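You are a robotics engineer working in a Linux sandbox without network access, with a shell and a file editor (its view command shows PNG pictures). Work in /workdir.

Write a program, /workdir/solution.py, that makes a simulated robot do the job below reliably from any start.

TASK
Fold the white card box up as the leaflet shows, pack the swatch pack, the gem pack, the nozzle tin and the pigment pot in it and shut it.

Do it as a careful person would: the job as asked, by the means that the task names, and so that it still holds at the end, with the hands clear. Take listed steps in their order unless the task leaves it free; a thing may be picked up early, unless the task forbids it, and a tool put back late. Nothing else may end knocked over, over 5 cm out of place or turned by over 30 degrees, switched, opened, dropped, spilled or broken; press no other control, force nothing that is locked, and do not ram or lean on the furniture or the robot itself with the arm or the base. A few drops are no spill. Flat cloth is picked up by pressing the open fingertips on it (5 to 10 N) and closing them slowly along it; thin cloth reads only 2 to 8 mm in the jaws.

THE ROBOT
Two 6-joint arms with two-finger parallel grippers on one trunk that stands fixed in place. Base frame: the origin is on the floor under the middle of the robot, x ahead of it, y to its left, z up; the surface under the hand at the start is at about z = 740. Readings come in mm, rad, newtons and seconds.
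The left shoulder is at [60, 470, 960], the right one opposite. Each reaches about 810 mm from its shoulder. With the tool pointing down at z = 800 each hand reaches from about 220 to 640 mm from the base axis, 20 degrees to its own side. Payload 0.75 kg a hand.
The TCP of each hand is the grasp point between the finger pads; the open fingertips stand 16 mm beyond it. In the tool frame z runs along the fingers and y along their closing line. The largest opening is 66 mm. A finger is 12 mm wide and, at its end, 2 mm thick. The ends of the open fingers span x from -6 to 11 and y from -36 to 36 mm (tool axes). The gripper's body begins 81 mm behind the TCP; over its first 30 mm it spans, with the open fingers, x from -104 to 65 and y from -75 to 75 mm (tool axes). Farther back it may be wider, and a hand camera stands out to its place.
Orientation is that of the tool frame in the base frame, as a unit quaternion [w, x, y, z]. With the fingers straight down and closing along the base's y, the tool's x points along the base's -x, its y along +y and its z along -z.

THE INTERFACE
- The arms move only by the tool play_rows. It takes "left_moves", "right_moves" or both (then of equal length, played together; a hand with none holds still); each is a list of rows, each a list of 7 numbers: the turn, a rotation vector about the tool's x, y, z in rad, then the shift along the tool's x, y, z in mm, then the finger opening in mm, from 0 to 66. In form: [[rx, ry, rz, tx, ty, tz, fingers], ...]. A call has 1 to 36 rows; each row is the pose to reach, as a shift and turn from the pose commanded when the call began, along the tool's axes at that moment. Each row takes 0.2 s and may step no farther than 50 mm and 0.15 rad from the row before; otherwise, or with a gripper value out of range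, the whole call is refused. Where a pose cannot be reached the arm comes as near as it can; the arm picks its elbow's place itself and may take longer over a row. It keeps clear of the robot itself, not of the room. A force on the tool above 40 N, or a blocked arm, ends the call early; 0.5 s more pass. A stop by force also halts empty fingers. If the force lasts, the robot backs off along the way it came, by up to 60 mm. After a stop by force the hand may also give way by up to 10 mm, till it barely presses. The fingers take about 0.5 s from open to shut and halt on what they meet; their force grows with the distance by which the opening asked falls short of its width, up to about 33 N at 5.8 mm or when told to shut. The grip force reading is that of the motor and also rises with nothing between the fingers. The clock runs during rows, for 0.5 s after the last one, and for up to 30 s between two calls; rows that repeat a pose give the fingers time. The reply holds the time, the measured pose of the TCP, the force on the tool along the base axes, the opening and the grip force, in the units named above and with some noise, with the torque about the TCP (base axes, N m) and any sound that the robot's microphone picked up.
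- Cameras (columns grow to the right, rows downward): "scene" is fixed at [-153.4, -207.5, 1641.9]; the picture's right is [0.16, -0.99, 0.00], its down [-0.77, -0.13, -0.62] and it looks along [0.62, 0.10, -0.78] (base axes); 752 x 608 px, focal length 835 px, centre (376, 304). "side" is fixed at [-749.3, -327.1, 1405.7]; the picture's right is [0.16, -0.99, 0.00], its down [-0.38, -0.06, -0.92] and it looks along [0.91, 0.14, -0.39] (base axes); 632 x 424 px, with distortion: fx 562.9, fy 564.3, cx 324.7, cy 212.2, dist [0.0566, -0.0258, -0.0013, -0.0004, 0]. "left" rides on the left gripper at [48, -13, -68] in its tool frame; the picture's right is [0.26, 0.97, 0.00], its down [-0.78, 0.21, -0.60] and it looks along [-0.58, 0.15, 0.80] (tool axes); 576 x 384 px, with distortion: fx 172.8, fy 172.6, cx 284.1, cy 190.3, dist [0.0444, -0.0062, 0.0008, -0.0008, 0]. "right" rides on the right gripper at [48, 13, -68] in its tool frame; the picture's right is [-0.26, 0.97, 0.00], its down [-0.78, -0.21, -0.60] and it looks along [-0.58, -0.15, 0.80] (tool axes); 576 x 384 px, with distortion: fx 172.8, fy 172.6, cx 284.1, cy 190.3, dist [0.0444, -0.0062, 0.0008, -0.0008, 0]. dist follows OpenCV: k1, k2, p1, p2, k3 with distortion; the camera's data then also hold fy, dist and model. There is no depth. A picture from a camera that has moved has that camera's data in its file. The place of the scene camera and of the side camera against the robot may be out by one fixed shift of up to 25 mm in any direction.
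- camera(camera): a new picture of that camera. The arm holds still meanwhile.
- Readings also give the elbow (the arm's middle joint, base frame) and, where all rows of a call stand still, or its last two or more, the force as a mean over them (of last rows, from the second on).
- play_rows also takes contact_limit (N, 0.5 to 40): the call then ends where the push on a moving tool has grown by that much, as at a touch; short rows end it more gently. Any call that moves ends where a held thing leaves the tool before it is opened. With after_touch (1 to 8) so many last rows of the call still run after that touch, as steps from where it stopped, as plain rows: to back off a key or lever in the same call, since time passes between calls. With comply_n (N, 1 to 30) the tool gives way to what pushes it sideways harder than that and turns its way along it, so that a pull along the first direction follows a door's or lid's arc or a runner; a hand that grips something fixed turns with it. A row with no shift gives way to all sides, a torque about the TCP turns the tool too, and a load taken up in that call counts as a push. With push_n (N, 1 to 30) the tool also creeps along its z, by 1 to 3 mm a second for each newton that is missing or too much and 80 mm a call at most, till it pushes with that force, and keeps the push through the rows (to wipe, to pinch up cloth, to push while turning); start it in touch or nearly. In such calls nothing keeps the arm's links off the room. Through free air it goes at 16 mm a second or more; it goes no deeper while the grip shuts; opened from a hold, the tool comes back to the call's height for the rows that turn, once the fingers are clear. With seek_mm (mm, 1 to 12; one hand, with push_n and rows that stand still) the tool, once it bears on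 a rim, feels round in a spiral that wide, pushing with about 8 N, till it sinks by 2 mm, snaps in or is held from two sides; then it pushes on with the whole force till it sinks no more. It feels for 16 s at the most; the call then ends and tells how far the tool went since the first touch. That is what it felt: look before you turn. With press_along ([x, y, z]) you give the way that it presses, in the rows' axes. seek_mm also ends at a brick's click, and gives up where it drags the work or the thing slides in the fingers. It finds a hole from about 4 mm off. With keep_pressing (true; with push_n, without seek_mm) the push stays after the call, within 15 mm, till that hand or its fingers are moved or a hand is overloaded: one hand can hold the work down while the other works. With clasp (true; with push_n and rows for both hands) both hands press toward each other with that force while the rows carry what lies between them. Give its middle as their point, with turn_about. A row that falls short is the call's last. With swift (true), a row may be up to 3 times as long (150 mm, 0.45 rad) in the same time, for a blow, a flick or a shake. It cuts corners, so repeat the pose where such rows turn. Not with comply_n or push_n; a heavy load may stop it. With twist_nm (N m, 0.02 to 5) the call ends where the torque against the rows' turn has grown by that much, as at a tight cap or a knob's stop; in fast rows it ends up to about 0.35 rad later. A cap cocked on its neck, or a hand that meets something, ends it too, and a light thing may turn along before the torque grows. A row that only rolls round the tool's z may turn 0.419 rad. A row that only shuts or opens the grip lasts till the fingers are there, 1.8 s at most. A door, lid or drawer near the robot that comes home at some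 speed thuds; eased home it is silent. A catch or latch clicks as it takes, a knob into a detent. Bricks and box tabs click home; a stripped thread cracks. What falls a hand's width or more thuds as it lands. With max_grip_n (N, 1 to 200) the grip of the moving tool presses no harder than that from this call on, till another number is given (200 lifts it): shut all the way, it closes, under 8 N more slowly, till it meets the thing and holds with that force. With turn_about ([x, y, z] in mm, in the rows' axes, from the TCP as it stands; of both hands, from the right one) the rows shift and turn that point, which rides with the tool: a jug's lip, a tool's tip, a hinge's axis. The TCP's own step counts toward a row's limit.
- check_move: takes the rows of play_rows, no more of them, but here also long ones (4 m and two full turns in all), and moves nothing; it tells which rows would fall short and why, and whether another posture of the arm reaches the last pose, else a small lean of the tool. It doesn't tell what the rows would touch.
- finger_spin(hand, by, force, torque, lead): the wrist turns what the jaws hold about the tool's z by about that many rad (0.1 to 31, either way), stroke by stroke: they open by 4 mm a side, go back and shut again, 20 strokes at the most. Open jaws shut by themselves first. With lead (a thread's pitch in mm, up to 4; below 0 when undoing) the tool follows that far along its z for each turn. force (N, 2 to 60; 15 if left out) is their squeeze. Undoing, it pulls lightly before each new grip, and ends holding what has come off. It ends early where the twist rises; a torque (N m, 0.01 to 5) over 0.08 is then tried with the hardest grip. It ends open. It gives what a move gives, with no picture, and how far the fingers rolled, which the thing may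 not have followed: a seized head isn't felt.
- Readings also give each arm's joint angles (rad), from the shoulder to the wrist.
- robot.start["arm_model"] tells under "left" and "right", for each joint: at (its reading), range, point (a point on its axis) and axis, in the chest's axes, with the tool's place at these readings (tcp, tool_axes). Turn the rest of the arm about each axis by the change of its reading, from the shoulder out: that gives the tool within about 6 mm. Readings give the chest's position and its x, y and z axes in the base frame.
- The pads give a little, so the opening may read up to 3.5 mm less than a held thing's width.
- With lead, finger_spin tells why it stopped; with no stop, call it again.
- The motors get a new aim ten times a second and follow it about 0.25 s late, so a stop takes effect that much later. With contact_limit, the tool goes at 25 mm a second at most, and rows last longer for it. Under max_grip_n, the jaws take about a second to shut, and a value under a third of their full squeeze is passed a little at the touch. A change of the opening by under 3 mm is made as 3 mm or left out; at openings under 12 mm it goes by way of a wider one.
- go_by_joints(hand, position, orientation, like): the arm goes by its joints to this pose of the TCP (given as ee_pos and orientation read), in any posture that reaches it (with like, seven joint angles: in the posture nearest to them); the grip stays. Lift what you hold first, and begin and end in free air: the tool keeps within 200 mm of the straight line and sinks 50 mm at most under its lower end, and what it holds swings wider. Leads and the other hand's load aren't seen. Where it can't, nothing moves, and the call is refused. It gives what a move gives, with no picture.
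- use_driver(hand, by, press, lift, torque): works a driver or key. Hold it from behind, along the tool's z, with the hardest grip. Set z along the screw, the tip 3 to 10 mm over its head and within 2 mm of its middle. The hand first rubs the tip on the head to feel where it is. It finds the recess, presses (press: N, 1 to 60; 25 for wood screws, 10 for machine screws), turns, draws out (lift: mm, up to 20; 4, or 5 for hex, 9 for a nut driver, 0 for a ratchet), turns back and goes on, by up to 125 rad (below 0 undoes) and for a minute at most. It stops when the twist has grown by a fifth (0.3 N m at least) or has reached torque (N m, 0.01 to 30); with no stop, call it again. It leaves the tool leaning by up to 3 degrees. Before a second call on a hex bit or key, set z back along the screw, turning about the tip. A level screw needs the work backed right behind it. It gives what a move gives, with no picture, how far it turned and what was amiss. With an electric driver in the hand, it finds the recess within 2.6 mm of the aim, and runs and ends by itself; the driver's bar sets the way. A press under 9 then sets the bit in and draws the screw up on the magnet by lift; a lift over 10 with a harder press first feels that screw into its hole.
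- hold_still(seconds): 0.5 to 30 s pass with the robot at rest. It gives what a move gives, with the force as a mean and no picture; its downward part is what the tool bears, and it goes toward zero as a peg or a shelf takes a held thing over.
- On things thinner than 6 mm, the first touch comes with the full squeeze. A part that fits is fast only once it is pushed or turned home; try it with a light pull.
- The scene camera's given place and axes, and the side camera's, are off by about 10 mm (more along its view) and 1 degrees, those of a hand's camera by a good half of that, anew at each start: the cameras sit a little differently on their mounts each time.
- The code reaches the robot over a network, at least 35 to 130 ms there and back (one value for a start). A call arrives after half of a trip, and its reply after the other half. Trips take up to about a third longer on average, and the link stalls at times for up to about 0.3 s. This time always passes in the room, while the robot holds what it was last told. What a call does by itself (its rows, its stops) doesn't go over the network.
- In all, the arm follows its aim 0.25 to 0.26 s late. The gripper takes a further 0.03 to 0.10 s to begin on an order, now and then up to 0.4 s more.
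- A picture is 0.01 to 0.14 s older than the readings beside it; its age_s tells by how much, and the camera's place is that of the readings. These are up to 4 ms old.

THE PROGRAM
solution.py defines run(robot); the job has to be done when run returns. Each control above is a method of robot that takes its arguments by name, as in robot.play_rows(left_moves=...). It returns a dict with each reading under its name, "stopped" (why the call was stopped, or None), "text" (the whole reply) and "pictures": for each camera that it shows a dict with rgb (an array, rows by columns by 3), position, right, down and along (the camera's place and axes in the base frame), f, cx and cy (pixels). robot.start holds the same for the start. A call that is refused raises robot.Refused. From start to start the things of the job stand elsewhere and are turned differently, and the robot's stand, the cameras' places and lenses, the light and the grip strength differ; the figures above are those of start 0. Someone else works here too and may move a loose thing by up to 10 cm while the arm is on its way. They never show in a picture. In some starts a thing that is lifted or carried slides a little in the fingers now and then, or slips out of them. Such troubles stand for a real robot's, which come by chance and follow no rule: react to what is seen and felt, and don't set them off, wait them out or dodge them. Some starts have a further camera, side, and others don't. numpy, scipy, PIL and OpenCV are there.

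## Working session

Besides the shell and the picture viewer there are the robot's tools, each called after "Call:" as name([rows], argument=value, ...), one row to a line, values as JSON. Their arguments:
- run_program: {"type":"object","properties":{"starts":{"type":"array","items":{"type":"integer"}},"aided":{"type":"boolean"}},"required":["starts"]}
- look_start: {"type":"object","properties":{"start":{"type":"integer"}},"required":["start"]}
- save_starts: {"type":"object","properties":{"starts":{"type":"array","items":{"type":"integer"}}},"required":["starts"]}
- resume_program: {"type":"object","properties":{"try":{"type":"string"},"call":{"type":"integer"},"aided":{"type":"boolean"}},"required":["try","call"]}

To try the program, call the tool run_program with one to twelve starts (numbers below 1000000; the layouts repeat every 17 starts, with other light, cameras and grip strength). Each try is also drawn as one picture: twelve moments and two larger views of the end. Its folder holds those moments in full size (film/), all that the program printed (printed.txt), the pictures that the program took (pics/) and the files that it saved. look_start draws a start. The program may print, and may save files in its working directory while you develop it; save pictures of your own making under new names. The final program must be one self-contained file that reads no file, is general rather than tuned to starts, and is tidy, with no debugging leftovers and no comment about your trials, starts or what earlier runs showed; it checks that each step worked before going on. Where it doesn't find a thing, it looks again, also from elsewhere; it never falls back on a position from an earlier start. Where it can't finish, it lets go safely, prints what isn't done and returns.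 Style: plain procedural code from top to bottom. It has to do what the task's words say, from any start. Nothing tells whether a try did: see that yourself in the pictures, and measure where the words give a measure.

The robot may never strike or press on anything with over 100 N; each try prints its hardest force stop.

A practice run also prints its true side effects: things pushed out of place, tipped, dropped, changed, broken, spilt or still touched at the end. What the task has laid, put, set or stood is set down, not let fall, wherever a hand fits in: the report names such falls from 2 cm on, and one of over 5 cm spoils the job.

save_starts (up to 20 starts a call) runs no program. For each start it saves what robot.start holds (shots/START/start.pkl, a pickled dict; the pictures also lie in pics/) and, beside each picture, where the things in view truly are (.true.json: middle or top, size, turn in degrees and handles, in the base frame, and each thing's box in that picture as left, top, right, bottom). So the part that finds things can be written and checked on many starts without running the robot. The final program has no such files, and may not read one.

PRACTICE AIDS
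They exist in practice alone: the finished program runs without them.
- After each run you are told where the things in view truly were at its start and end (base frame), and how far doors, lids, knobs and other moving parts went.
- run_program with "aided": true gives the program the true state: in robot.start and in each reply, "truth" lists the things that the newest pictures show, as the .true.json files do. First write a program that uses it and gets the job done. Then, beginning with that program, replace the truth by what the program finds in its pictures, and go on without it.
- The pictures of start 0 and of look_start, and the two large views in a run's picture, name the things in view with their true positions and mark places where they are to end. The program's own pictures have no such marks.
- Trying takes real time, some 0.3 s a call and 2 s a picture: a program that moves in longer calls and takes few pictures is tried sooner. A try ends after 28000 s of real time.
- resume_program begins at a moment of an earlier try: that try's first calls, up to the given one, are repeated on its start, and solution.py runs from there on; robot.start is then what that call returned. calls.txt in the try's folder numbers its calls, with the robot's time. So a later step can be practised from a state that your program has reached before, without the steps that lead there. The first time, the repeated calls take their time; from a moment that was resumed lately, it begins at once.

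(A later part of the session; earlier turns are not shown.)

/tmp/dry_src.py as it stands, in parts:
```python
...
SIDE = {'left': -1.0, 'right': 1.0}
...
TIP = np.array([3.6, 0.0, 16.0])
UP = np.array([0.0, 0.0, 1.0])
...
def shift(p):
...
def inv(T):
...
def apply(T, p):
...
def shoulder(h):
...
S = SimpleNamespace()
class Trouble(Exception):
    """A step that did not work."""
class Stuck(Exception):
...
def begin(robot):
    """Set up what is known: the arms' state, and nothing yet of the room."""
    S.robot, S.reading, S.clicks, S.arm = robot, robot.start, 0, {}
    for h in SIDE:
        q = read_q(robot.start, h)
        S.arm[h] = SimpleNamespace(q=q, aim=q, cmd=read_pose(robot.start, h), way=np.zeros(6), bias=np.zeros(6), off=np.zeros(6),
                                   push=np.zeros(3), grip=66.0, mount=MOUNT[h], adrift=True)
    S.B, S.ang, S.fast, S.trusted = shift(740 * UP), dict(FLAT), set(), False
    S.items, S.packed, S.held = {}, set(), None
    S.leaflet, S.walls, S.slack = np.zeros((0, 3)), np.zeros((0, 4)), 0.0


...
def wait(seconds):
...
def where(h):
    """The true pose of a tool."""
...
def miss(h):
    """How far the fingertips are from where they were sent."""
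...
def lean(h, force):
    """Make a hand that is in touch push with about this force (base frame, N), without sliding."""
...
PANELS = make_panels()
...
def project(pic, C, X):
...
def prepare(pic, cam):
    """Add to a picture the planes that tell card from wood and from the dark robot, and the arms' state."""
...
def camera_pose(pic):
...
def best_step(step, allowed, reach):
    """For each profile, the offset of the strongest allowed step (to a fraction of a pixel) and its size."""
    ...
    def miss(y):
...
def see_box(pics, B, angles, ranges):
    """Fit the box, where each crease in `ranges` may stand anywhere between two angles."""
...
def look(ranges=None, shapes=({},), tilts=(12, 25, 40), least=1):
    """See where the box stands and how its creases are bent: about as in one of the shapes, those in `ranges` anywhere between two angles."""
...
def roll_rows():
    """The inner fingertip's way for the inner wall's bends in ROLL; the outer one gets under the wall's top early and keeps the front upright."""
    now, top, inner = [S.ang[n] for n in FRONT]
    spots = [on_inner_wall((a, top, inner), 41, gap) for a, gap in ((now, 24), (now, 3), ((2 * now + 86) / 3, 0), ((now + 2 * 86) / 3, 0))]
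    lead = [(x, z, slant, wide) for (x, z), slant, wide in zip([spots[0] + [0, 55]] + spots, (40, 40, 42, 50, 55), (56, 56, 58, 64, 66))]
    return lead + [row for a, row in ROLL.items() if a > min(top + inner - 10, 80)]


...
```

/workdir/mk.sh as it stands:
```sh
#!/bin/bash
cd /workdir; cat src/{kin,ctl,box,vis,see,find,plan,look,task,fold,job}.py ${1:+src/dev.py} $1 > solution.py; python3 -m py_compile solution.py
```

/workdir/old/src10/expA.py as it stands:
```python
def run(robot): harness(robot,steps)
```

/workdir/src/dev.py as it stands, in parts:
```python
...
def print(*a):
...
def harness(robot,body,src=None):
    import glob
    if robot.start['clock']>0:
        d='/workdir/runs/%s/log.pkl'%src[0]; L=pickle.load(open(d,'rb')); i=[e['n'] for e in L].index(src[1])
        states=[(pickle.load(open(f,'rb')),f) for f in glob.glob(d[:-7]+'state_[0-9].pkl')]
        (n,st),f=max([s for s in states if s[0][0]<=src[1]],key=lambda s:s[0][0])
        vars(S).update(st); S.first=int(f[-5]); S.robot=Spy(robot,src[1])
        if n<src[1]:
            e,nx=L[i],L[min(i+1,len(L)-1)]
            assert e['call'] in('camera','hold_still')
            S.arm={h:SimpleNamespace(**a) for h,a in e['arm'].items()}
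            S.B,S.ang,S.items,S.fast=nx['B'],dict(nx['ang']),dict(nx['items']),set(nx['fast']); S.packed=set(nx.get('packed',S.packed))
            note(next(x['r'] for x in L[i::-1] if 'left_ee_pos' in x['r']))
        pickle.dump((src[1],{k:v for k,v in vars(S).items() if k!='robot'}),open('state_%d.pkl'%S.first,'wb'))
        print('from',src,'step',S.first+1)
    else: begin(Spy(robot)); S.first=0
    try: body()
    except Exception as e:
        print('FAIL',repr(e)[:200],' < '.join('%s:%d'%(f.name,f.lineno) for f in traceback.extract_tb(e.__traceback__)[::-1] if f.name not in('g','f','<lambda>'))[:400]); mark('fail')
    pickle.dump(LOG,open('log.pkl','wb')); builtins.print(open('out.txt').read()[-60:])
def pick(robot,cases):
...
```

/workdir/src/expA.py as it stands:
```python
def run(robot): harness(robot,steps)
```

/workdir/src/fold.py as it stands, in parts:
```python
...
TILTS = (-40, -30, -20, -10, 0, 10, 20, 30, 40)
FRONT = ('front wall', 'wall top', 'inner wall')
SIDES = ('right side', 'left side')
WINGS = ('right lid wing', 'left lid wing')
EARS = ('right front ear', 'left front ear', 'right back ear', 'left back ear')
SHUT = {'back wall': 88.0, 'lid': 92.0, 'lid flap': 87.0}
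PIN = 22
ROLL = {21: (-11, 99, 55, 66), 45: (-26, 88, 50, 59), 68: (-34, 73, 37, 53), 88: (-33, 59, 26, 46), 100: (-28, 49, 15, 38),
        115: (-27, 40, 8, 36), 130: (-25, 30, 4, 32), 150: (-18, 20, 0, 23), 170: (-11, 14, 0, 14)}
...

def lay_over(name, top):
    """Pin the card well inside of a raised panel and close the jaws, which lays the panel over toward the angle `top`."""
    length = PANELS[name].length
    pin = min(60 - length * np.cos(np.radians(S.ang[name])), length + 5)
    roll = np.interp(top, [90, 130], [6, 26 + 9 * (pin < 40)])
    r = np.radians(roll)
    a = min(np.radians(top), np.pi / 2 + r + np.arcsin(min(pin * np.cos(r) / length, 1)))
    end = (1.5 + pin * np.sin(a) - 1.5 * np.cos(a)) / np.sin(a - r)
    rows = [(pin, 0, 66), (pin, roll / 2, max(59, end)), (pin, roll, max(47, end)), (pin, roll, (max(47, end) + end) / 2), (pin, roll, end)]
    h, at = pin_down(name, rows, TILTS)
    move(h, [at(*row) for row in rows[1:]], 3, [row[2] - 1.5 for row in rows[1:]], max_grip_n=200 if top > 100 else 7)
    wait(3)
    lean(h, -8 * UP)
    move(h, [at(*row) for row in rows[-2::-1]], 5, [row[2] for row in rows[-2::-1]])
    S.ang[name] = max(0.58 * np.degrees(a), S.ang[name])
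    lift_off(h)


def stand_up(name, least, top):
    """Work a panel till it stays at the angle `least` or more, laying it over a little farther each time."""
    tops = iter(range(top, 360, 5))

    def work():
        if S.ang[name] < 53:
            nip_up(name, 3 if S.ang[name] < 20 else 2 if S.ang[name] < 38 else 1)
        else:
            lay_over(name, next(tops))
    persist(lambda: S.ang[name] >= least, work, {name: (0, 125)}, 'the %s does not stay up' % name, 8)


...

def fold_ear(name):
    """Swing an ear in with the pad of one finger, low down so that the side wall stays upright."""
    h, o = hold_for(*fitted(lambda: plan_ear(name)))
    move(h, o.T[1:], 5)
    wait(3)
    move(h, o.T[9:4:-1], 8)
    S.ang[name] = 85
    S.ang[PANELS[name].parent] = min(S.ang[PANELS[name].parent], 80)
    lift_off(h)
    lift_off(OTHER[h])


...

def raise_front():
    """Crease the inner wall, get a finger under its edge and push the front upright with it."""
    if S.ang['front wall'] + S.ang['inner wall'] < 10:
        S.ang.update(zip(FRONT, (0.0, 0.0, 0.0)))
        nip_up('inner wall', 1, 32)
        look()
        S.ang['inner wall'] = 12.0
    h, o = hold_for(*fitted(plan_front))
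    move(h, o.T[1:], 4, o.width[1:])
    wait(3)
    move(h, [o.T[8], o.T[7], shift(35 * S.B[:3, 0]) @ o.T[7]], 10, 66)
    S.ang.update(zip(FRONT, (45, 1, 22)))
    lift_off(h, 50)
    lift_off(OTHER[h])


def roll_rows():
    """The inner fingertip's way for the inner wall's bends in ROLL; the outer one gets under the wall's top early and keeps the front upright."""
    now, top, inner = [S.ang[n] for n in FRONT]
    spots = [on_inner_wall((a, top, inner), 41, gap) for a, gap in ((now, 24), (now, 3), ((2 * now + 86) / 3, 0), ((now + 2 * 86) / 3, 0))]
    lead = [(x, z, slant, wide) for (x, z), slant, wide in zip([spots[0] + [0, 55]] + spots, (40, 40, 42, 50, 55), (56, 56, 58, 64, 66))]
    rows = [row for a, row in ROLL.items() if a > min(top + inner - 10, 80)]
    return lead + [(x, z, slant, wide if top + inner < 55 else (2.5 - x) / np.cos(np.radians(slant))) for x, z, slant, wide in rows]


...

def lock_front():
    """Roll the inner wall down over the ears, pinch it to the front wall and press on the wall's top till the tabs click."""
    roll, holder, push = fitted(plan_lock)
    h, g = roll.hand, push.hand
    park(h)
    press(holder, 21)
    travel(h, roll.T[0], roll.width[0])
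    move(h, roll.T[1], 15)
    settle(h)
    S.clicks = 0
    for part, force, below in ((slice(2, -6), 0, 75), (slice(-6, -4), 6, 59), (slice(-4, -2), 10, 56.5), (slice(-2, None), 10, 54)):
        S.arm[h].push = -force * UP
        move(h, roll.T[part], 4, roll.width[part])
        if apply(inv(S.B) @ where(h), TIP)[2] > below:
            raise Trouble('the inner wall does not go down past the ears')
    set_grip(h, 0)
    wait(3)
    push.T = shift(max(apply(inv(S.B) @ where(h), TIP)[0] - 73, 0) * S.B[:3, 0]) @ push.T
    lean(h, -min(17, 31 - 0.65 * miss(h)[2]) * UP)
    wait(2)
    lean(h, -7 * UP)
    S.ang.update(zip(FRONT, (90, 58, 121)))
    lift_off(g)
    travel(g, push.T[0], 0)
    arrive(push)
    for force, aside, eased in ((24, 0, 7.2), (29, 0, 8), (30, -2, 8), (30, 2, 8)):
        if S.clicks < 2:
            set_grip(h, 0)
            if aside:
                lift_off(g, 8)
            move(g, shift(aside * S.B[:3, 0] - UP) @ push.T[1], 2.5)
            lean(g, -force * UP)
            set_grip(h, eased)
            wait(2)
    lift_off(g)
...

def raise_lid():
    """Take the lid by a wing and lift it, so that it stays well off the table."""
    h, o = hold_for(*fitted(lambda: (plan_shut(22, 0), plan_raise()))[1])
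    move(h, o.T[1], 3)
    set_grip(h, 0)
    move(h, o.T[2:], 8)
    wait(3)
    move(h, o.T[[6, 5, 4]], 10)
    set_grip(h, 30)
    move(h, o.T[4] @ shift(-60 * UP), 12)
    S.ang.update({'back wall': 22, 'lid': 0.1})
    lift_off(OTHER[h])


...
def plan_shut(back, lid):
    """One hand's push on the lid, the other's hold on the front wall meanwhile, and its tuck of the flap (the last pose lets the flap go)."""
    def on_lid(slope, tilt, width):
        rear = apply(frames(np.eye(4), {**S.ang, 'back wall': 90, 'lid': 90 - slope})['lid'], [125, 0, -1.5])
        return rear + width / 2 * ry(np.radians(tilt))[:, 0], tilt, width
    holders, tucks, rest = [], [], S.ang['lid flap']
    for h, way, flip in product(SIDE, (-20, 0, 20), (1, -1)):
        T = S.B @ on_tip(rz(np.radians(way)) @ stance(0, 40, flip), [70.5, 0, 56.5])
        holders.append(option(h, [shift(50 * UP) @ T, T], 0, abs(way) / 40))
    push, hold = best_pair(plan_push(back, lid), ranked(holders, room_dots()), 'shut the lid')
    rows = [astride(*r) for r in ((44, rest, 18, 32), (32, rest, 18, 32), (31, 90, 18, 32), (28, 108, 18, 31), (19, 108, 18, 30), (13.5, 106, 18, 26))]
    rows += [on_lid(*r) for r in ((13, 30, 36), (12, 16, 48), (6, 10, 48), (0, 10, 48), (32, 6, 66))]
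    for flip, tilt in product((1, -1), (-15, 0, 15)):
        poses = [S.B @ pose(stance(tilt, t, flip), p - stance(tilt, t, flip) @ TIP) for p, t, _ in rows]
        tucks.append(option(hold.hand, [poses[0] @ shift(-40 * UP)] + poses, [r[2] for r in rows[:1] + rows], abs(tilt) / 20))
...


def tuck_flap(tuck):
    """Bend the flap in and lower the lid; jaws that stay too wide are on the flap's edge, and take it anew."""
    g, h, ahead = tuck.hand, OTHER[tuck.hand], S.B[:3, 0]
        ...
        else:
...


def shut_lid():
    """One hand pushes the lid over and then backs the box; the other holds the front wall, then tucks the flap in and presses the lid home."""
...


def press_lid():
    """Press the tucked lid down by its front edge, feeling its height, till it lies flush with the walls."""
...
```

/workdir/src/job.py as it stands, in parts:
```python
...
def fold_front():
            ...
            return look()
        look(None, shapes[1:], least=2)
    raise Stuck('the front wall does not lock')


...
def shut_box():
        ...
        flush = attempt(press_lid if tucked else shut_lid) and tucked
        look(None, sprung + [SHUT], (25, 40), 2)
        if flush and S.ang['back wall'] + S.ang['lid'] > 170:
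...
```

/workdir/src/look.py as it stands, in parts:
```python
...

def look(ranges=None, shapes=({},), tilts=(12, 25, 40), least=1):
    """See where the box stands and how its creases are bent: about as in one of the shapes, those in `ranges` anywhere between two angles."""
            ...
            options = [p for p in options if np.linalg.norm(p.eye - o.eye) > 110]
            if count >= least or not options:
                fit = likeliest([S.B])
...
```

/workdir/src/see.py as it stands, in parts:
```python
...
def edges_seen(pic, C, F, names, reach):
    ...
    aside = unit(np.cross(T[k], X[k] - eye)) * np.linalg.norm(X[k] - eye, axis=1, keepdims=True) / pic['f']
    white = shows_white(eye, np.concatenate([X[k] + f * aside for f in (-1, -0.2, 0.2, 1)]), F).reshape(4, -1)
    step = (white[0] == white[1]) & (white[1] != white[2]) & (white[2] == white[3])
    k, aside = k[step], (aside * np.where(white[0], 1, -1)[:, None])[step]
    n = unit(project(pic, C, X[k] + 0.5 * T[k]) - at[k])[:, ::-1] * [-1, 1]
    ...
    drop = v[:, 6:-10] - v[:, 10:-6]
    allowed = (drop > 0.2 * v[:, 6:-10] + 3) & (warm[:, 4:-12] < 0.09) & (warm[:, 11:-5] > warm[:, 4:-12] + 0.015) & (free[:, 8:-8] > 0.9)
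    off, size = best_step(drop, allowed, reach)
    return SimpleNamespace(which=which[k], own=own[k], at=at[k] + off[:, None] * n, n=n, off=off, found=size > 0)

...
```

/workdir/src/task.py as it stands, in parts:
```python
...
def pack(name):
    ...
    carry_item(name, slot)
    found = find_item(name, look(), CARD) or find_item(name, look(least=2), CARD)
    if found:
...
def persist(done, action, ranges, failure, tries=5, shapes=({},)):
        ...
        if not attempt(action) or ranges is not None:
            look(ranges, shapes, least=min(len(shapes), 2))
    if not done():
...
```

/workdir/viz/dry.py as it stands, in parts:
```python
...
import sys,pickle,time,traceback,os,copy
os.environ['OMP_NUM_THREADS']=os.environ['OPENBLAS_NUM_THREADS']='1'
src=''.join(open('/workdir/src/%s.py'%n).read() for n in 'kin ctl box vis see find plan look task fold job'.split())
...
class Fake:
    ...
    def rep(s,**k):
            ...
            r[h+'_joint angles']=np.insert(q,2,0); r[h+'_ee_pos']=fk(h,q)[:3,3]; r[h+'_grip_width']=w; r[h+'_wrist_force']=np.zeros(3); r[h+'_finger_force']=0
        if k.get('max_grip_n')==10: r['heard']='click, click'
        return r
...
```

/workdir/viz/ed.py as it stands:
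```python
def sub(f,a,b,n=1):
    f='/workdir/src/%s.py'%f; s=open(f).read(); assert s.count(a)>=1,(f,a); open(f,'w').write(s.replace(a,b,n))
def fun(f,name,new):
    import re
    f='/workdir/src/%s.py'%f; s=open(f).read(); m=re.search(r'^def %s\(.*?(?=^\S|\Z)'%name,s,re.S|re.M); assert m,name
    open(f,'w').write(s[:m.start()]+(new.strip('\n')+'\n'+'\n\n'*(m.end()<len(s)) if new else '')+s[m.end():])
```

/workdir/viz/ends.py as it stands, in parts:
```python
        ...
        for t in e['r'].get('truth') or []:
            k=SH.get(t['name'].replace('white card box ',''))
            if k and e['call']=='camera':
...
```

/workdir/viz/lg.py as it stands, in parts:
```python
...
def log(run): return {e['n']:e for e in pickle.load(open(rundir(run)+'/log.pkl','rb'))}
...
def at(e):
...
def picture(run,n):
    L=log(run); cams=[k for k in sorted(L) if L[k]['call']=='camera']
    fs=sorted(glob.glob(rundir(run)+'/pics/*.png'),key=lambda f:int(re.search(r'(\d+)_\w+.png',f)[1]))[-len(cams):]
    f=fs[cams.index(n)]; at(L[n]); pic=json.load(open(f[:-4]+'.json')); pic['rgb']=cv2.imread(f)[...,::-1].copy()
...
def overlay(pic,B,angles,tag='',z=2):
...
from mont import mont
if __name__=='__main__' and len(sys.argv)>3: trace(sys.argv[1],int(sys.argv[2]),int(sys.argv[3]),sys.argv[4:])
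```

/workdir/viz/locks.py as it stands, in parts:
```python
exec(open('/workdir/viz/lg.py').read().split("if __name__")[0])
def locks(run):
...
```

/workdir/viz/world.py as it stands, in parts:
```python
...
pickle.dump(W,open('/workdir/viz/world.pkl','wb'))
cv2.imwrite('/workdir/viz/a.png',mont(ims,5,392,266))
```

```bash
cd /workdir && cat > viz/bench.py <<'EOF'
# builds /tmp/bench.pkl: every single look() of aided runs with prior state and back-filled truth
exec(open('/workdir/viz/lg.py').read().split("if __name__")[0])
import os
cases=[]
for d in sorted(glob.glob('/workdir/runs/06[0169]_*')):
    run=os.path.basename(d); L=log(run); ns=sorted(L); cams=[n for n in ns if L[n]['call']=='camera']
    fs=sorted(glob.glob(d+'/pics/*.png'),key=lambda f:int(re.search(r'(\d+)_\w+.png',f)[1]))[-len(cams):]
    WORK={'nip_up','lay_over','fold_ear','raise_front','lock_front','raise_lid','shut_lid','press_lid','tuck_flap'}
    def tr(n): return {t['name'].replace('white card box ',''):t for t in L[n]['r'].get('truth') or []}
    groups=[]
    for n in cams:
        if L[n]['by'][-2]=='look':
            if groups and all('look' in L[k]['by'] or 'travel' in L[k]['by'] and 'swing' not in L[k]['by'] for k in ns if groups[-1][-1]<k<n) and n-groups[-1][-1]<6 and L[n]['ang']==L[groups[-1][-1]]['ang']: groups[-1].append(n)
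            else: groups.append([n])
    for g in groups:
        lo=max([k for k in ns if k<g[0] and WORK&set(L[k]['by']) and L[k]['call']=='hold_still'],default=0); hi=min([k for k in ns if k>g[-1] and WORK&set(L[k]['by']) and L[k]['call']=='hold_still'],default=9999)
        T={}
        for n in [n for n in cams if lo<n<hi][::-1]+g:
            T.update({k:t['now'] for k,t in tr(n).items() if k in PANELS})
        for n in [n for n in cams if n>=hi]:   # fill from later for lid parts that were not worked again
            for k,t in tr(n).items():
                if k in WINGS+('lid flap',) and k not in T and abs(L[n]['ang'][k])>0 and not any(k in (L[m].get('ranges') or {}) for m in cams if g[-1]<m<=n and L[m]['by'][-2]=='look') and L[g[0]]['ang'][k]>0 and L[n]['ang']['back wall']<40: T[k]=t['now']
        b=tr(g[-1]).get('white card box'); nx=L.get(g[-1]+1)
        if nx and b and L[g[0]]['ang']['back wall']<40: cases.append(dict(run=run,n=g,files=[fs[cams.index(n)] for n in g],es=[{k:v for k,v in L[n].items() if k!='r'} for n in g],T=T,box=np.r_[b['centre'][:2],np.radians(b['yaw']-90)],got=nx['ang'],gotB=nx['B']))
pickle.dump(cases,open('/workdir/viz/bench.pkl','wb')); print(len(cases))
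for c in cases:
    r=c['es'][0].get('ranges') or {}
    bad=['%s%s %.0f/%.0f'%('*'*(k in r),k,c['got'][k],v) for k,v in c['T'].items() if abs(c['got'][k]-v)>8 and k not in('wall top','inner wall') and (k in r or abs(c['es'][0]['ang'][k]-v)<=8)]
    if bad: print(c['run'],c['n'],bad)
EOF
python3 viz/bench.py
```

```text
636
060_start14 [363] ['*front wall 20/-0']
060_start14 [487, 489] ['front wall 39/25']
060_start16 [296] ['*front wall 15/-0']
061_start14 [476, 479] ['front wall 61/52']
061_start14 [516, 519] ['left front ear 97/88']
061_start5 [241] ['*right side 89/65']
061_start5 [560] ['right lid wing 98/88']
066_start11 [235] ['*left side 60/-0']
066_start11 [311] ['*left side 39/17']
066_start11 [671] ['*right lid wing 98/89']
066_start2 [366] ['right side 91/81']
066_start6 [569] ['right lid wing 100/89']
066_start7 [572] ['*lid flap 74/64']
069_start13 [594] ['right lid wing 96/88']
069_start14 [727] ['right lid wing 100/91']
069_start15 [622] ['right lid wing 106/86']
069_start15 [662] ['*lid flap 116/74']
069_start15 [801] ['right lid wing 100/87']
```

```bash
cd /workdir && cat > viz/bcase.py <<'EOF'
exec(open('/workdir/viz/lg.py').read().split("if __name__")[0])
CASES=pickle.load(open('/workdir/viz/bench.pkl','rb'))
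def load(c):
    pics=[]
    for f,e in zip(c['files'],c['es']):
        at({**e,'r':{}}); pic=json.load(open(f[:-4]+'.json')); pic['rgb']=cv2.imread(f)[...,::-1].copy(); pics.append(prepare(pic,e['kw']['camera']))
    return pics
def case(run,n): return next(c for c in CASES if c['run']==run and c['n'][0]==n)
EOF
cat > /tmp/t.py <<'EOF'
exec(open('/workdir/viz/bcase.py').read())
ims=[]
for run,n in (('066_start11',235),('066_start11',311),('061_start5',241),('066_start7',572),('060_start14',363),('069_start14',727)):
    c=case(run,n); p=load(c)[0]; im=overlay(p,c['gotB'],c['got'],'')
    m=project(p,camera_pose(p),apply(c['gotB'],[[-70,0,0]]))[0]*2; x=int(np.clip(m[0]-330,0,1152-660)); y=int(np.clip(m[1]-220,0,768-440)); im=im[y:y+440,x:x+660].copy(); cv2.putText(im,'%s %d'%(run,n),(4,20),0,.7,(0,0,255),2); ims.append(im)
cv2.imwrite('/workdir/viz/a.png',np.vstack([np.hstack(ims[:3]),np.hstack(ims[3:])]))
EOF
python3 /tmp/t.py
```

```text
(no output)
```

View /workdir/viz/a.png

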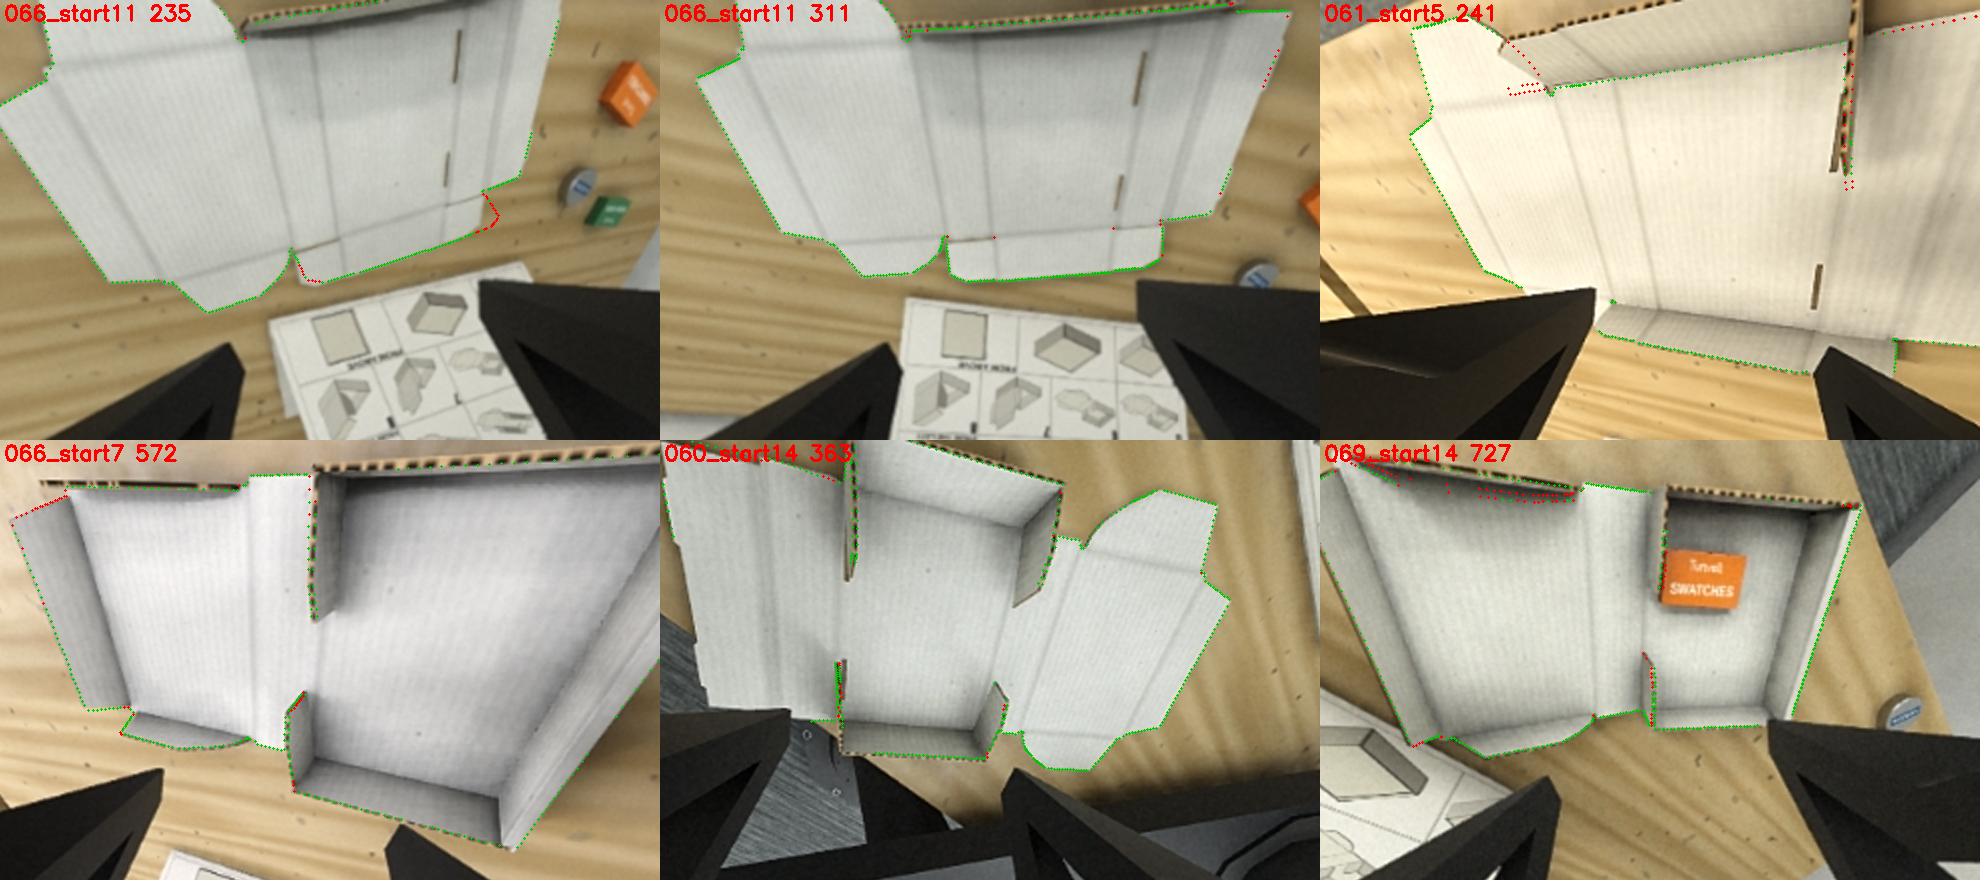

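```bash
cd /workdir && cat > viz/bfit.py <<'EOF'
import os; os.environ['OMP_NUM_THREADS']=os.environ['OPENBLAS_NUM_THREADS']='1'
exec(open('/workdir/viz/bcase.py').read())
import warnings; warnings.simplefilter('ignore')
from multiprocessing import Pool
def one(c):
    pics=load(c); e=c['es'][0]; r=e.get('ranges') or {}; S.fast=e['fast']
    ang={**e['ang'],**{k:c['got'][k] for k in FRONT}}
    for k,v in c['T'].items():
        if k not in r and k not in FRONT and abs(ang[k]-v)>8: ang[k]=v
    f=see_box(pics,e['B'],ang,r)
    return [(c['run'],c['n'][0],k,k in r,f.angles[k],v,f.agree[k]) for k,v in c['T'].items() if k not in FRONT and k not in S.fast and (k in r or ang[k]!=0)],f.share
cs=[c for c in CASES if c['run'][:3] in('061','066','069')]
with Pool(2) as p: out=p.map(one,cs,8)
R=[x for o,_ in out for x in o]; d=np.array([x[4]-x[5] for x in R]); m=np.array([x[3] for x in R])
print(len(cs),'share %.3f p5 %.2f'%(np.mean([s for _,s in out]),np.percentile([s for _,s in out],5)),'ranged rms %.2f n>4 %d n>8 %d'%(np.sqrt(np.mean(d[m].clip(-8,8)**2)),(abs(d[m])>4).sum(),(abs(d[m])>8).sum()),'others n>4 %d n>8 %d'%((abs(d[~m])>4).sum(),(abs(d[~m])>8).sum()))
print(' | '.join('%s %d %s%s %.0f/%.0f'%(x[0].replace('_start',':'),x[1],'*'*x[3],''.join(w[0] for w in x[2].split()),x[4],x[5]) for x,e in zip(R,d) if abs(e)>8))
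EOF
time python3 viz/bfit.py; cat > /tmp/e.py <<'EOF'
exec(open('/workdir/viz/ed.py').read())
sub('see',"for f in (-1, -0.2, 0.2, 1)]), F).reshape(4, -1)","for f in (-1, -0.2, 0.2, 1, -6, 6)]), F).reshape(6, -1)")
sub('see',"k, aside = k[step], (aside * np.where(white[0], 1, -1)[:, None])[step]","k, aside, bare = k[step], (aside * np.where(white[0], 1, -1)[:, None])[step], ~np.where(white[0], white[5], white[4])[step]")
sub('see',"    off, size = best_step(drop, allowed, reach)","    off, size = best_step(drop, allowed & ~(bare[:, None] & (np.fmax(warm[:, 11:-5], warm[:, 16:]) < 0.1)), reach)")
EOF
python3 /tmp/e.py; python3 viz/bfit.py
```

```text
541 share 0.877 p5 0.74 ranged rms 1.44 n>4 14 n>8 6 others n>4 29 n>8 13
061:14 516 rfe 101/88 | 061:14 516 lfe 96/88 | 061:5 241 *rs 89/65 | 061:5 560 rlw 98/88 | 066:11 235 *ls 60/-0 | 066:11 311 *ls 39/17 | 066:11 671 *rlw 98/89 | 066:2 366 rs 91/81 | 066:6 569 rlw 100/89 | 066:6 591 rlw 98/89 | 066:7 572 *lf 74/64 | 069:13 594 rlw 96/88 | 069:13 616 rlw 96/88 | 069:13 639 rlw 96/88 | 069:13 659 rlw 96/88 | 069:14 727 rlw 100/91 | 069:15 622 rlw 106/86 | 069:15 662 *lf 116/74 | 069:15 801 rlw 99/87
541 share 0.841 p5 0.64 ranged rms 1.39 n>4 12 n>8 7 others n>4 17 n>8 1
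066:11 311 *ls 39/17 | 066:11 671 *rlw 98/89 | 066:2 148 *rs 91/81 | 066:2 366 rs 91/81 | 066:6 502 *rlw 100/89 | 066:7 453 *rlw 78/7 | 066:7 572 *lf 73/64 | 069:11 211 *rs 92/80
real	1m50.139s
user	3m35.259s
sys	0m1.036s
```

```bash
cd /workdir && cat > /tmp/e.py <<'EOF'
exec(open('/workdir/viz/ed.py').read())
sub('see',"warm[:, 16:]) < 0.1))","warm[:, 16:]) < warm[:, 4:-12] + 0.055))")
EOF
python3 /tmp/e.py; python3 viz/bfit.py
```

```text
541 share 0.866 p5 0.70 ranged rms 1.22 n>4 9 n>8 4 others n>4 22 n>8 5
061:14 539 lfe 100/88 | 066:11 311 *ls 39/17 | 066:11 671 *rlw 98/89 | 066:11 739 rlw 99/89 | 066:2 366 rs 91/81 | 066:6 502 *rlw 99/89 | 066:6 569 rlw 99/89 | 066:7 572 *lf 74/64 | 069:15 801 rlw 96/87
```

```bash
cd /workdir && cat > /tmp/e.py <<'EOF'
exec(open('/workdir/viz/ed.py').read())
sub('see',"""    allowed = (drop > 0.2 * v[:, 6:-10] + 3) & (warm[:, 4:-12] < 0.09) & (warm[:, 11:-5] > warm[:, 4:-12] + 0.015) & (free[:, 8:-8] > 0.9)
    off, size = best_step(drop, allowed & ~(bare[:, None] & (np.fmax(warm[:, 11:-5], warm[:, 16:]) < warm[:, 4:-12] + 0.055)), reach)
""","""    within, past, beyond = warm[:, 4:-12], warm[:, 11:-5], warm[:, 16:]
    warmer = (within < 0.09) & (past > within + 0.015) & (np.fmax(past, beyond) > within + 0.055 * bare[:, None])
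    off, size = best_step(drop, (drop > 0.2 * v[:, 6:-10] + 3) & warmer & (free[:, 8:-8] > 0.9), reach)
""")
sub('look',"tilts=(12, 25, 40), least=1):","tilts=(12, 25, 40), twice=False):")
sub('look',"if count >= least or not options:","if count > bool(twice or ranges or shapes[1:]) or not options:")
sub('task',"look(least=2)","look(twice=True)")
sub('task',"look(ranges, shapes, least=min(len(shapes), 2))","look(ranges, shapes)")
sub('job',"look(None, shapes[1:], least=2)","look(None, shapes[1:])")
sub('job',"(25, 40), 2)","(25, 40))")
sub('fold',"{name: (0, 125)}","{name: (0, 102)}")
EOF
python3 /tmp/e.py; sed -n '/^def fit_patch/,/^def find_item/p' src/find.py; grep -n "\.mean(" src/*.py | cut -c1-170
```

```text
def fit_patch(pic, patch, shape):
    """The pose of a shape on the table that covers a patch of a picture, and its doubt in mm (None where it does not fit)."""
    C, spots = camera_pose(pic), np.argwhere(patch)[:, ::-1] + 0.5
    extent = (spots @ COMPASS.T).max(0) + 0.3
    size = np.mean(extent + np.roll(extent, 12))
    start = GRID.reshape(-1, 3)[np.linalg.norm(project(pic, C, GRID + 15 * UP) - spots.mean(0), axis=-1).argmin()]

    def miss(x):
        return (project(pic, C, apply(box_pose([*x[:3], S.B[2, 3]]), shape)) @ COMPASS.T).max(0) + x[3] - extent
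    fits = [solve(miss, x, x, [100, 100, 0.5, 3], 1.0, 6) for x in [np.r_[start[:2], a, 0] for a in (0, 0.8, 1.6, 2.4)]]
    x, _, r = min(fits, key=lambda fit: np.abs(fit[2]).mean())
    if np.abs(np.sort(r)[:18]).mean() < 0.4 + 0.016 * size and r.max() < 2 + 0.2 * size and abs(x[3]) < 1.3 + 0.035 * size and on_table(np.r_[x[:2], 0]) > -20:
        return (np.abs(r).mean() + 0.3 * abs(x[3]) + 0.5) * np.linalg.norm(start - C[:3, 3]) / pic['f'], box_pose([*x[:3], S.B[2, 3]])


def find_item(name, pics, floor=0.0):
src/find.py:98:    size = np.mean(extent + np.roll(extent, 12))
src/find.py:99:    start = GRID.reshape(-1, 3)[np.linalg.norm(project(pic, C, GRID + 15 * UP) - spots.mean(0), axis=-1).argmin()]
src/find.py:104:    x, _, r = min(fits, key=lambda fit: np.abs(fit[2]).mean())
src/find.py:105:    if np.abs(np.sort(r)[:18]).mean() < 0.4 + 0.016 * size and r.max() < 2 + 0.2 * size and abs(x[3]) < 1.3 + 0.035 * size and on_table(np.r_[x[:2], 0]) >
src/find.py:106:        return (np.abs(r).mean() + 0.3 * abs(x[3]) + 0.5) * np.linalg.norm(start - C[:3, 3]) / pic['f'], box_pose([*x[:3], S.B[2, 3]])
src/find.py:113:        clear = np.maximum(pic['open'], pic['colour'].std(2) > 0.15 * pic['colour'].mean(2))
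src/find.py:117:            whole = [k for k in range(1, count) if 25 < stats[k, 4] < 30000 and clear[parts == k].mean() > 0.8]
src/plan.py:146:        home = apply(inv(S.B), shoulder(h)) - np.mean(spots, 0)
src/plan.py:173:    target, options = dots.mean(0), []
src/plan.py:180:                seen = np.nan_to_num(pixels(lens['open'], project(lens, T @ S.arm[h].mount, dots))).mean()
src/see.py:129:    return np.sqrt((4 * r.reshape(-1, 6)) ** 2).mean(1)
```

```bash
cd /workdir && grep -n "median" src/*.py | cut -c1-220; sed -n '/^def map_room/,/^def fit_patch/p' src/find.py | tail -28
```

```text
def map_room(pics):
    """The table's edges, the walls that may stand along its far ones, and the leaflet, a board that leans back from its foot."""
    wood, white = wood_and_white(pics)
    box = cells(shadows(S.B, S.ang), grow=2) > 0
    bare = cv2.morphologyEx((wood > np.maximum(white, 0.9)).astype(np.uint8), cv2.MORPH_OPEN, np.ones((3, 3))) > 0
    _, parts = cv2.connectedComponents((bare | box).astype(np.uint8))
    top = (bare & (parts == parts[box][0])).astype(np.uint8)
    rim = GRID[top > cv2.erode(top, np.ones((3, 3)))]
    sides = [np.array([rz(a + k * np.pi / 2)[:, 0] for k in range(4)]) for a in np.radians(np.arange(0, 90, 1))]
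    normals = max(sides, key=lambda N: np.exp((rim @ N.T - np.percentile(rim @ N.T, 99, axis=0)).clip(None, 0) / 12).sum())
    S.table = np.c_[normals, -np.percentile(rim @ normals.T, 97, axis=0)]
    S.walls = np.array([e - [0, 0, 0, 30] for e in S.table if max(e @ np.r_[shoulder(h), 1] for h in SIDE) < -90]).reshape(-1, 4)
    template = np.zeros((71, 71), np.float32)
    template[30:43, 3:68] = -1
    template[35:43, 9:62] = 1
    poses = match((on_table(GRID) > 12) * (wood < 0.5) * (white > 0.9) * ~box, template, 12)
    L = max(poses, key=lambda L: unit(L[:3, 3] - S.B[:3, 3]) @ L[:3, 0] > 0.3)
    board = [(d, w, max(1.42 * d, 0)) for d in np.arange(-6, 190, 13) for w in np.arange(-220, 221, 22)]
    S.leaflet = apply(L, board + [(d, w, z) for d in range(60, 181, 30) for w in (-220, 220) for z in range(0, int(1.4 * d), 30)])


def on_table(P):
    """How far within the table's edges points lie."""
    return -(P @ S.table[:, :3].T + S.table[:, 3]).max(-1)


def fit_patch(pic, patch, shape):
```

```bash
cd /workdir && cat > /tmp/e.py <<'EOF'
exec(open('/workdir/viz/ed.py').read())
sub('plan',"    for h in SIDE:\n        home = apply(inv(S.B), shoulder(h)) - np.mean(spots, 0)","    for h in SIDE if len(spots) else ():\n        home = apply(inv(S.B), shoulder(h)) - np.mean(spots, 0)")
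sub('fold',"[], [], S.ang['lid flap']\n","[], [], np.clip(S.ang['lid flap'], 55, 85)\n")
EOF
python3 /tmp/e.py; cat > src/expB.py <<'EOF'
def run(robot): pick(robot,{('069_start4',533):steps})
EOF
./mk.sh src/expB.py; python3 viz/dry.py 4 | cut -c1-300
```

```text
Trying again: the tabs did not click
Trying again: the tabs did not click
Trying again: the tabs did not click
Trying again: the tabs did not click
L4 304,-179,77 cpu 19 sim 1279 calls 558: |find_ever |centre_bl swa>308,-706 noz>572,206 pig>620,278 slide>412,-25,92 |fold_side slide>402,-40,92 |fold_ears |fold_fron FAIL the front wall does not lock
```

Call:
resume_program(try="069_start4", call=533, aided=true)

```text
start 4: the program ran to its end; ended at 1789 s after 374 calls; force stops 0; side effects: none; picture: runs/070_start4/film.png
truly, at the start (base frame, mm): white card box middle [304.0, -179.0, 741.0], turned 167.0 degrees; swatch pack middle [544.0, -46.0, 750.0], turned -107.0 degrees; white card box inside top [304.0, -181.0, 743.0], turned 167.0 degrees; gem pack middle [692.0, 160.0, 750.0], turned -146.0 degrees; nozzle tin middle [382.0, 65.0, 750.0], turned -130.0 degrees; pigment pot middle [536.0, 91.0, 751.0], turned 39.0 degrees; white card box left side middle [414.0, -205.0, 741.0], turned to -0.0 degrees (shut 90.0, open 0.0); white card box inner wall middle [341.0, -21.0, 741.0], turned to -0.0 degrees (shut 90.0, open 0.0); white card box left back ear middle [391.0, -304.0, 741.0], turned to 0.0 degrees (shut 90.0, open 0.0); white card box left front ear middle [437.0, -105.0, 741.0], turned to -0.0 degrees (shut 90.0, open 0.0); white card box back wall middle [281.0, -280.0, 741.0], turned to -0.0 degrees (shut 90.0, open 0.0); white card box front wall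 middle [327.0, -79.0, 741.0], turned to -0.0 degrees (shut 90.0, open 0.0); white card box wall top middle [334.0, -49.0, 741.0], turned to -0.0 degrees (shut 90.0, open 0.0); white card box right side middle [194.0, -154.0, 741.0], turned to 0.0 degrees (shut 90.0, open 0.0); white card box left lid wing middle [358.0, -401.0, 741.0], turned to 0.0 degrees (shut 90.0, open 0.0); white card box right back ear middle [171.0, -254.0, 741.0], turned to 0.0 degrees (shut 90.0, open 0.0)
truly, at the end (base frame, mm): white card box middle [401.0, -15.0, 741.0], turned 180.0 degrees; swatch pack middle [370.0, -46.0, 753.0], turned -90.0 degrees; white card box inside top [401.0, -17.0, 743.0], turned 180.0 degrees; gem pack middle [435.0, -51.0, 753.0], turned 90.0 degrees; nozzle tin middle [432.0, 15.0, 753.0], turned -125.0 degrees; pigment pot middle [370.0, 16.0, 754.0], turned -32.0 degrees; box leaflet middle [579.0, -480.0, 873.0], turned -134.0 degrees; white card box wall top middle [402.0, 58.0, 795.0], turned to 86.8 degrees (shut 90.0, open 0.0); white card box right back ear middle [344.0, -89.0, 768.0], turned to 89.5 degrees (shut 90.0, open 0.0); white card box back wall middle [401.0, -93.0, 768.0], turned to 87.7 degrees (shut 90.0, open 0.0); white card box right front ear middle [344.0, 58.0, 768.0], turned to 89.6 degrees (shut 90.0, open 0.0); white card box front wall middle [402.0, 62.0, 768.0], turned to 89.5 degrees (shut 90.0, open 0.0)
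truly, parts that move: white card box left side turns from 90 (shut) to 0 (open) degrees: -0 at the start, -0 to 142.8 on the way, 89.4 at the end; white card box inner wall turns from 90 (shut) to 0 (open) degrees: -0 at the start, -0.4 to 132.1 on the way, 92.4 at the end; white card box left back ear turns from 90 (shut) to 0 (open) degrees: 0 at the start, -13.6 to 165 on the way, 90 at the end; white card box left front ear turns from 90 (shut) to 0 (open) degrees: -0 at the start, -13.4 to 161.4 on the way, 89.6 at the end; white card box back wall turns from 90 (shut) to 0 (open) degrees: -0 at the start, -1.3 to 90.5 on the way, 87.7 at the end; white card box front wall turns from 90 (shut) to 0 (open) degrees: -0 at the start, -0.2 to 95 on the way, 89.5 at the end; white card box wall top turns from 90 (shut) to 0 (open) degrees: -0 at the start, -5.4 to 88.2 on the way, 86.8 at the end; white card box right side turns from 90 (shut) to 0 (open) degrees: 0 at the start, -0.1 to 141.7 on the way, 89.5 at the end
r 2,-3,-1 B+=78/90 W+=82/88 flap=75/86
== 8 call 906 t 1786
```

```bash
cd /workdir && sed -i "s/if k.get('max_grip_n')==10:/if any(v[-1][6]==7.2 for n,v in k.items() if 'moves' in n):/" viz/dry.py; ./out.sh 070 | cut -c1-1700; python3 viz/lg.py 070_start4 546 572 left | cut -c1-150 | grep -v "swing<\|camera\|settle"
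```

```text
##### 070_start4
from ('069_start4', 533) step 5 [533] lock_front  #569 click -> 399,-28,91 S+=89 S-=89 F+=90 F-=90 B+=91 B-=80 fw=90
S6@579 [579] nip_up W+ 3 -> n2 400,-28,91 W+=64 [610] lay_over W+ 162 -> n2 405,-24,91 W+=87 [626] nip_up W- 3 -> n2 403,-26,91 W-=59/nan [655] lay_over W- 162 -> n2 401,-27,91 W-=90 [670] nip_up flap 3 -> n2 403,-25,90 flap=64 [701] raise_lid -> n2 402,-25,90 B-=87 bw=21
S7@727 [727] carry_item swatch pack hover r ['-5,-2:0'] to 370,-53,742 -> 402,-25,90 [747] carry_item gem pack hover l ['2,-3:0'] to 500,158,739 [767] carry_item gem pack hover l ['2,-3:0'] to 434,-57,742 -> 403,-24,90 [789] carry_item nozzle tin hover l ['2,-2'] to 435,5,742 -> 402,-25,90 -> n2 402,-25,90 [819] carry_item pigment pot hover l ['2,-2'] to 370,10,742 -> 403,-23,90
S8@841 [841] shut_lid -> n2 404,-18,90 B+=77/90 top=87 in=92 lid=91 flap=73/88 [889] press_lid -> n2 403,-18,89 B+=78/90 W+=82/88 flap=75/86
547 move<lock_front<attemp |l 66,-16,31 miss -0.7,0.2,1.6 F 3,4,5 w65.3/66 f1 
548 move<lock_front<attemp |l 63,-18,48 miss -0.7,-3.3,0.4 F 5,5,4 w39.9/32 f27 
549 move<lock_front<attemp |l 60,-19,50 miss -5.3,-3.6,18.3 F 13,10,19 w38.6/28 f33 
550 move<lock_front<attemp |l 59,-19,50 miss -13.6,-4.2,33.9 F -2,0,30 w38.6/14 f32 
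551 set_grip<lock_front<at |l 59,-19,50 miss -13.8,-4.4,34.0 F 3,5,27 w35.3/0 f33 
552 wait<lock_front<attemp |l 59,-19,50 miss -13.5,-4.4,33.9 F 4,5,26 w33.3/0 f33 
553 lean<lock_front<attemp |l 59,-19,50 miss -13.5,-4.4,33.9 F -2,1,28 w32.7/0 f33 
554 wait<lock_front<attemp |l 59,-19,50 miss -13.3,-4.4,33.8 F -1,1,28 w31.0/0 f33 
555 lean<lock_front<attemp |l 60,-19,50 miss -12.6,-4.3,33.7 F -3,-1,25 w30.4/0 f33 
556 move<lift_off<lock_fro |l 60,-19,50 miss -12.4,-4.2,33.8 F -1,1,25 w29.4/0 f33 
557 move<lift_off<lock_fro |l 60,-19,50 miss -12.3,-4.3,33.7 F 1,2,24 w28.4/0 f33 
559 move<arrive<lock_front |l 63,-20,50 miss -9.6,-5.1,33.3 F 7,5,27 w21.8/0 f33 
560 set_grip<lock_front<at |l 63,-20,50 miss -9.3,-5.2,33.4 F 5,5,25 w21.1/0 f33 
561 move<lock_front<attemp |l 63,-20,50 miss -8.9,-5.4,33.3 F 7,7,26 w19.8/0 f33 
562 lean<lock_front<attemp |l 64,-21,49 miss -8.3,-5.7,33.1 F 6,5,25 w19.1/0 f33 
563 set_grip<lock_front<at |l 64,-21,49 miss -7.9,-5.8,33.1 F 8,7,26 w18.2/7 f33 
564 wait<lock_front<attemp |l 66,-21,49 miss -6.6,-5.8,33.0 F 9,7,27 w15.5/7 f33 
565 set_grip<lock_front<at |l 66,-21,49 miss -6.3,-5.8,33.0 F 11,7,28 w14.9/0 f33 
566 move<lock_front<attemp |l 66,-21,49 miss -6.0,-6.0,32.9 F 10,9,27 w14.2/0 f33 
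567 lean<lock_front<attemp |l 67,-21,49 miss -4.9,-6.0,32.6 F 10,7,23 w11.6/0 f33 
568 set_grip<lock_front<at |l 68,-21,47 miss -4.0,-6.4,30.7 F 10,7,20 w11.2/8 f18 
569 wait<lock_front<attemp |l 71,-22,35 miss -1.7,-6.9,18.2 F 0,1,9 w9.2/8 f8 click, click
570 move<lift_off<lock_fro |l 70,-22,34 miss -2.1,-6.7,18.1 F 2,1,9 w9.2/8 f8 
571 move<lift_off<lock_fro |l 70,-22,35 miss -2.2,-6.7,18.2 F -1,2,11 w9.2/8 f8 
572 lean<lock_front<attemp |l 70,-21,35 miss -2.1,-6.4,18.2 F 3,3,0 w9.2/8 f8 
```

View /workdir/runs/070_start4/film.png

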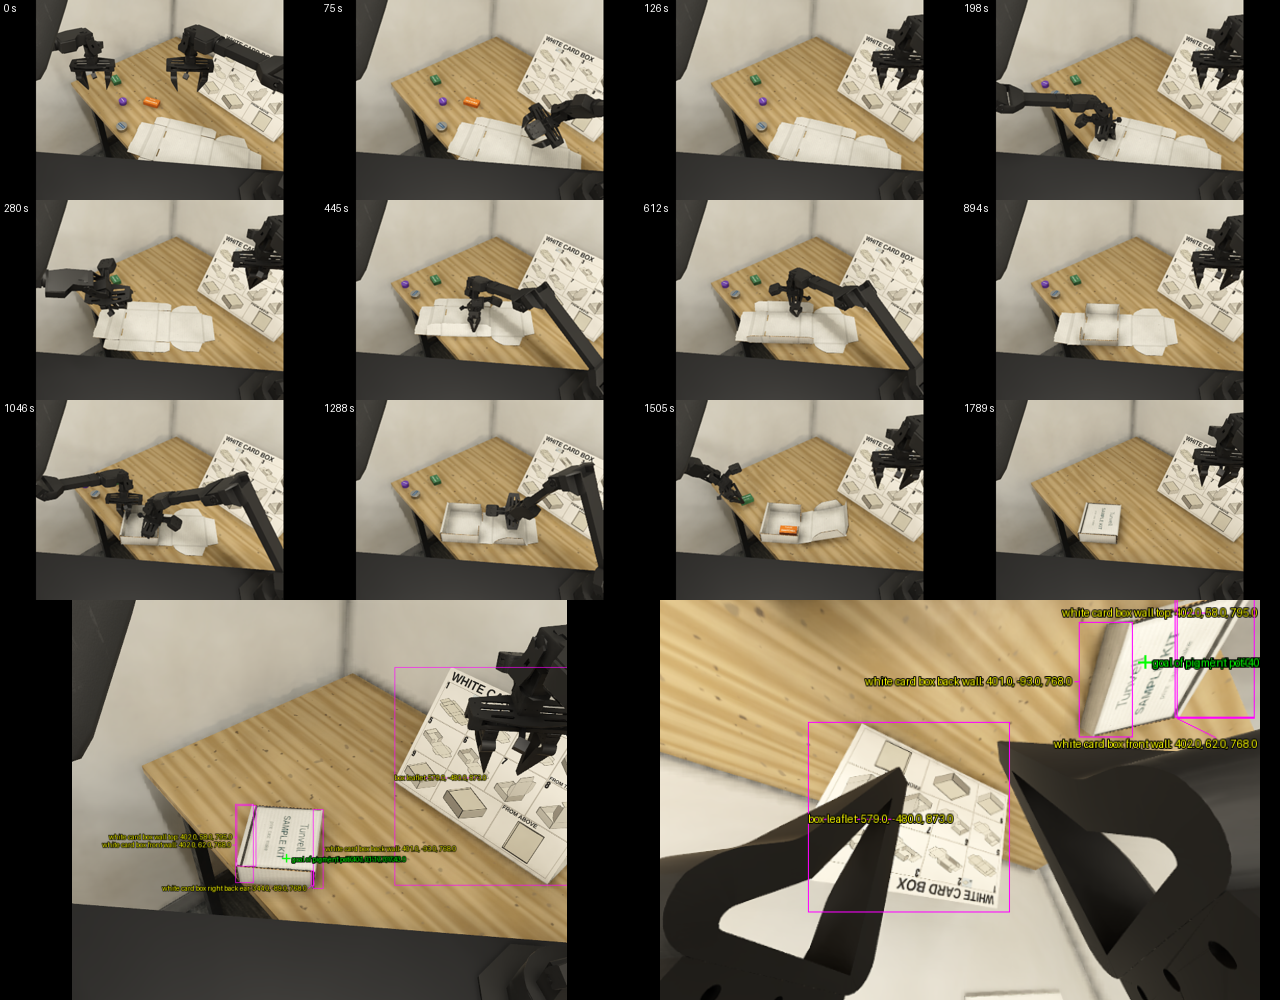

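```bash
cd /workdir && cat > /tmp/e.py <<'EOF'
exec(open('/workdir/viz/ed.py').read())
sub('fold',"""    rows = [row for a, row in ROLL.items() if a > min(top + inner - 10, 80)]
    return lead + [(x, z, slant, wide if top + inner < 55 else (2.5 - x) / np.cos(np.radians(slant))) for x, z, slant, wide in rows]
""","""    return lead + [row for a, row in ROLL.items() if a > min(top + inner - 10, 80)]
""")
sub('fold',"""    push.T = shift(max(apply(inv(S.B) @ where(h), TIP)[0] - 73, 0) * S.B[:3, 0]) @ push.T
    lean(h, -min(17, 31 - 0.65 * miss(h)[2]) * UP)
    wait(2)
""","""    lean(h, -min(17, 31 - 0.65 * miss(h)[2]) * UP)
    for _ in range(30):
        wait(2)
        if S.reading[h + '_grip_width'] < 12:
            break
    else:
        raise Trouble('the inner wall does not fold flat')
    push.T = shift(max(apply(inv(S.B) @ where(h), TIP)[0] - 73, 0) * S.B[:3, 0]) @ push.T
""")
EOF
python3 /tmp/e.py; ./mk.sh src/expA.py; (python3 viz/dry.py 0 1 2 3 4 5 6 7 8 > /tmp/d1.txt & python3 viz/dry.py 9 10 11 12 13 14 15 16 > /tmp/d2.txt; wait); cat /tmp/d1.txt /tmp/d2.txt | grep -c "|shut_box$"; grep -h "FAIL\|!travel\|Trying" /tmp/d1.txt /tmp/d2.txt | cut -c1-400
```

```text
17
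```

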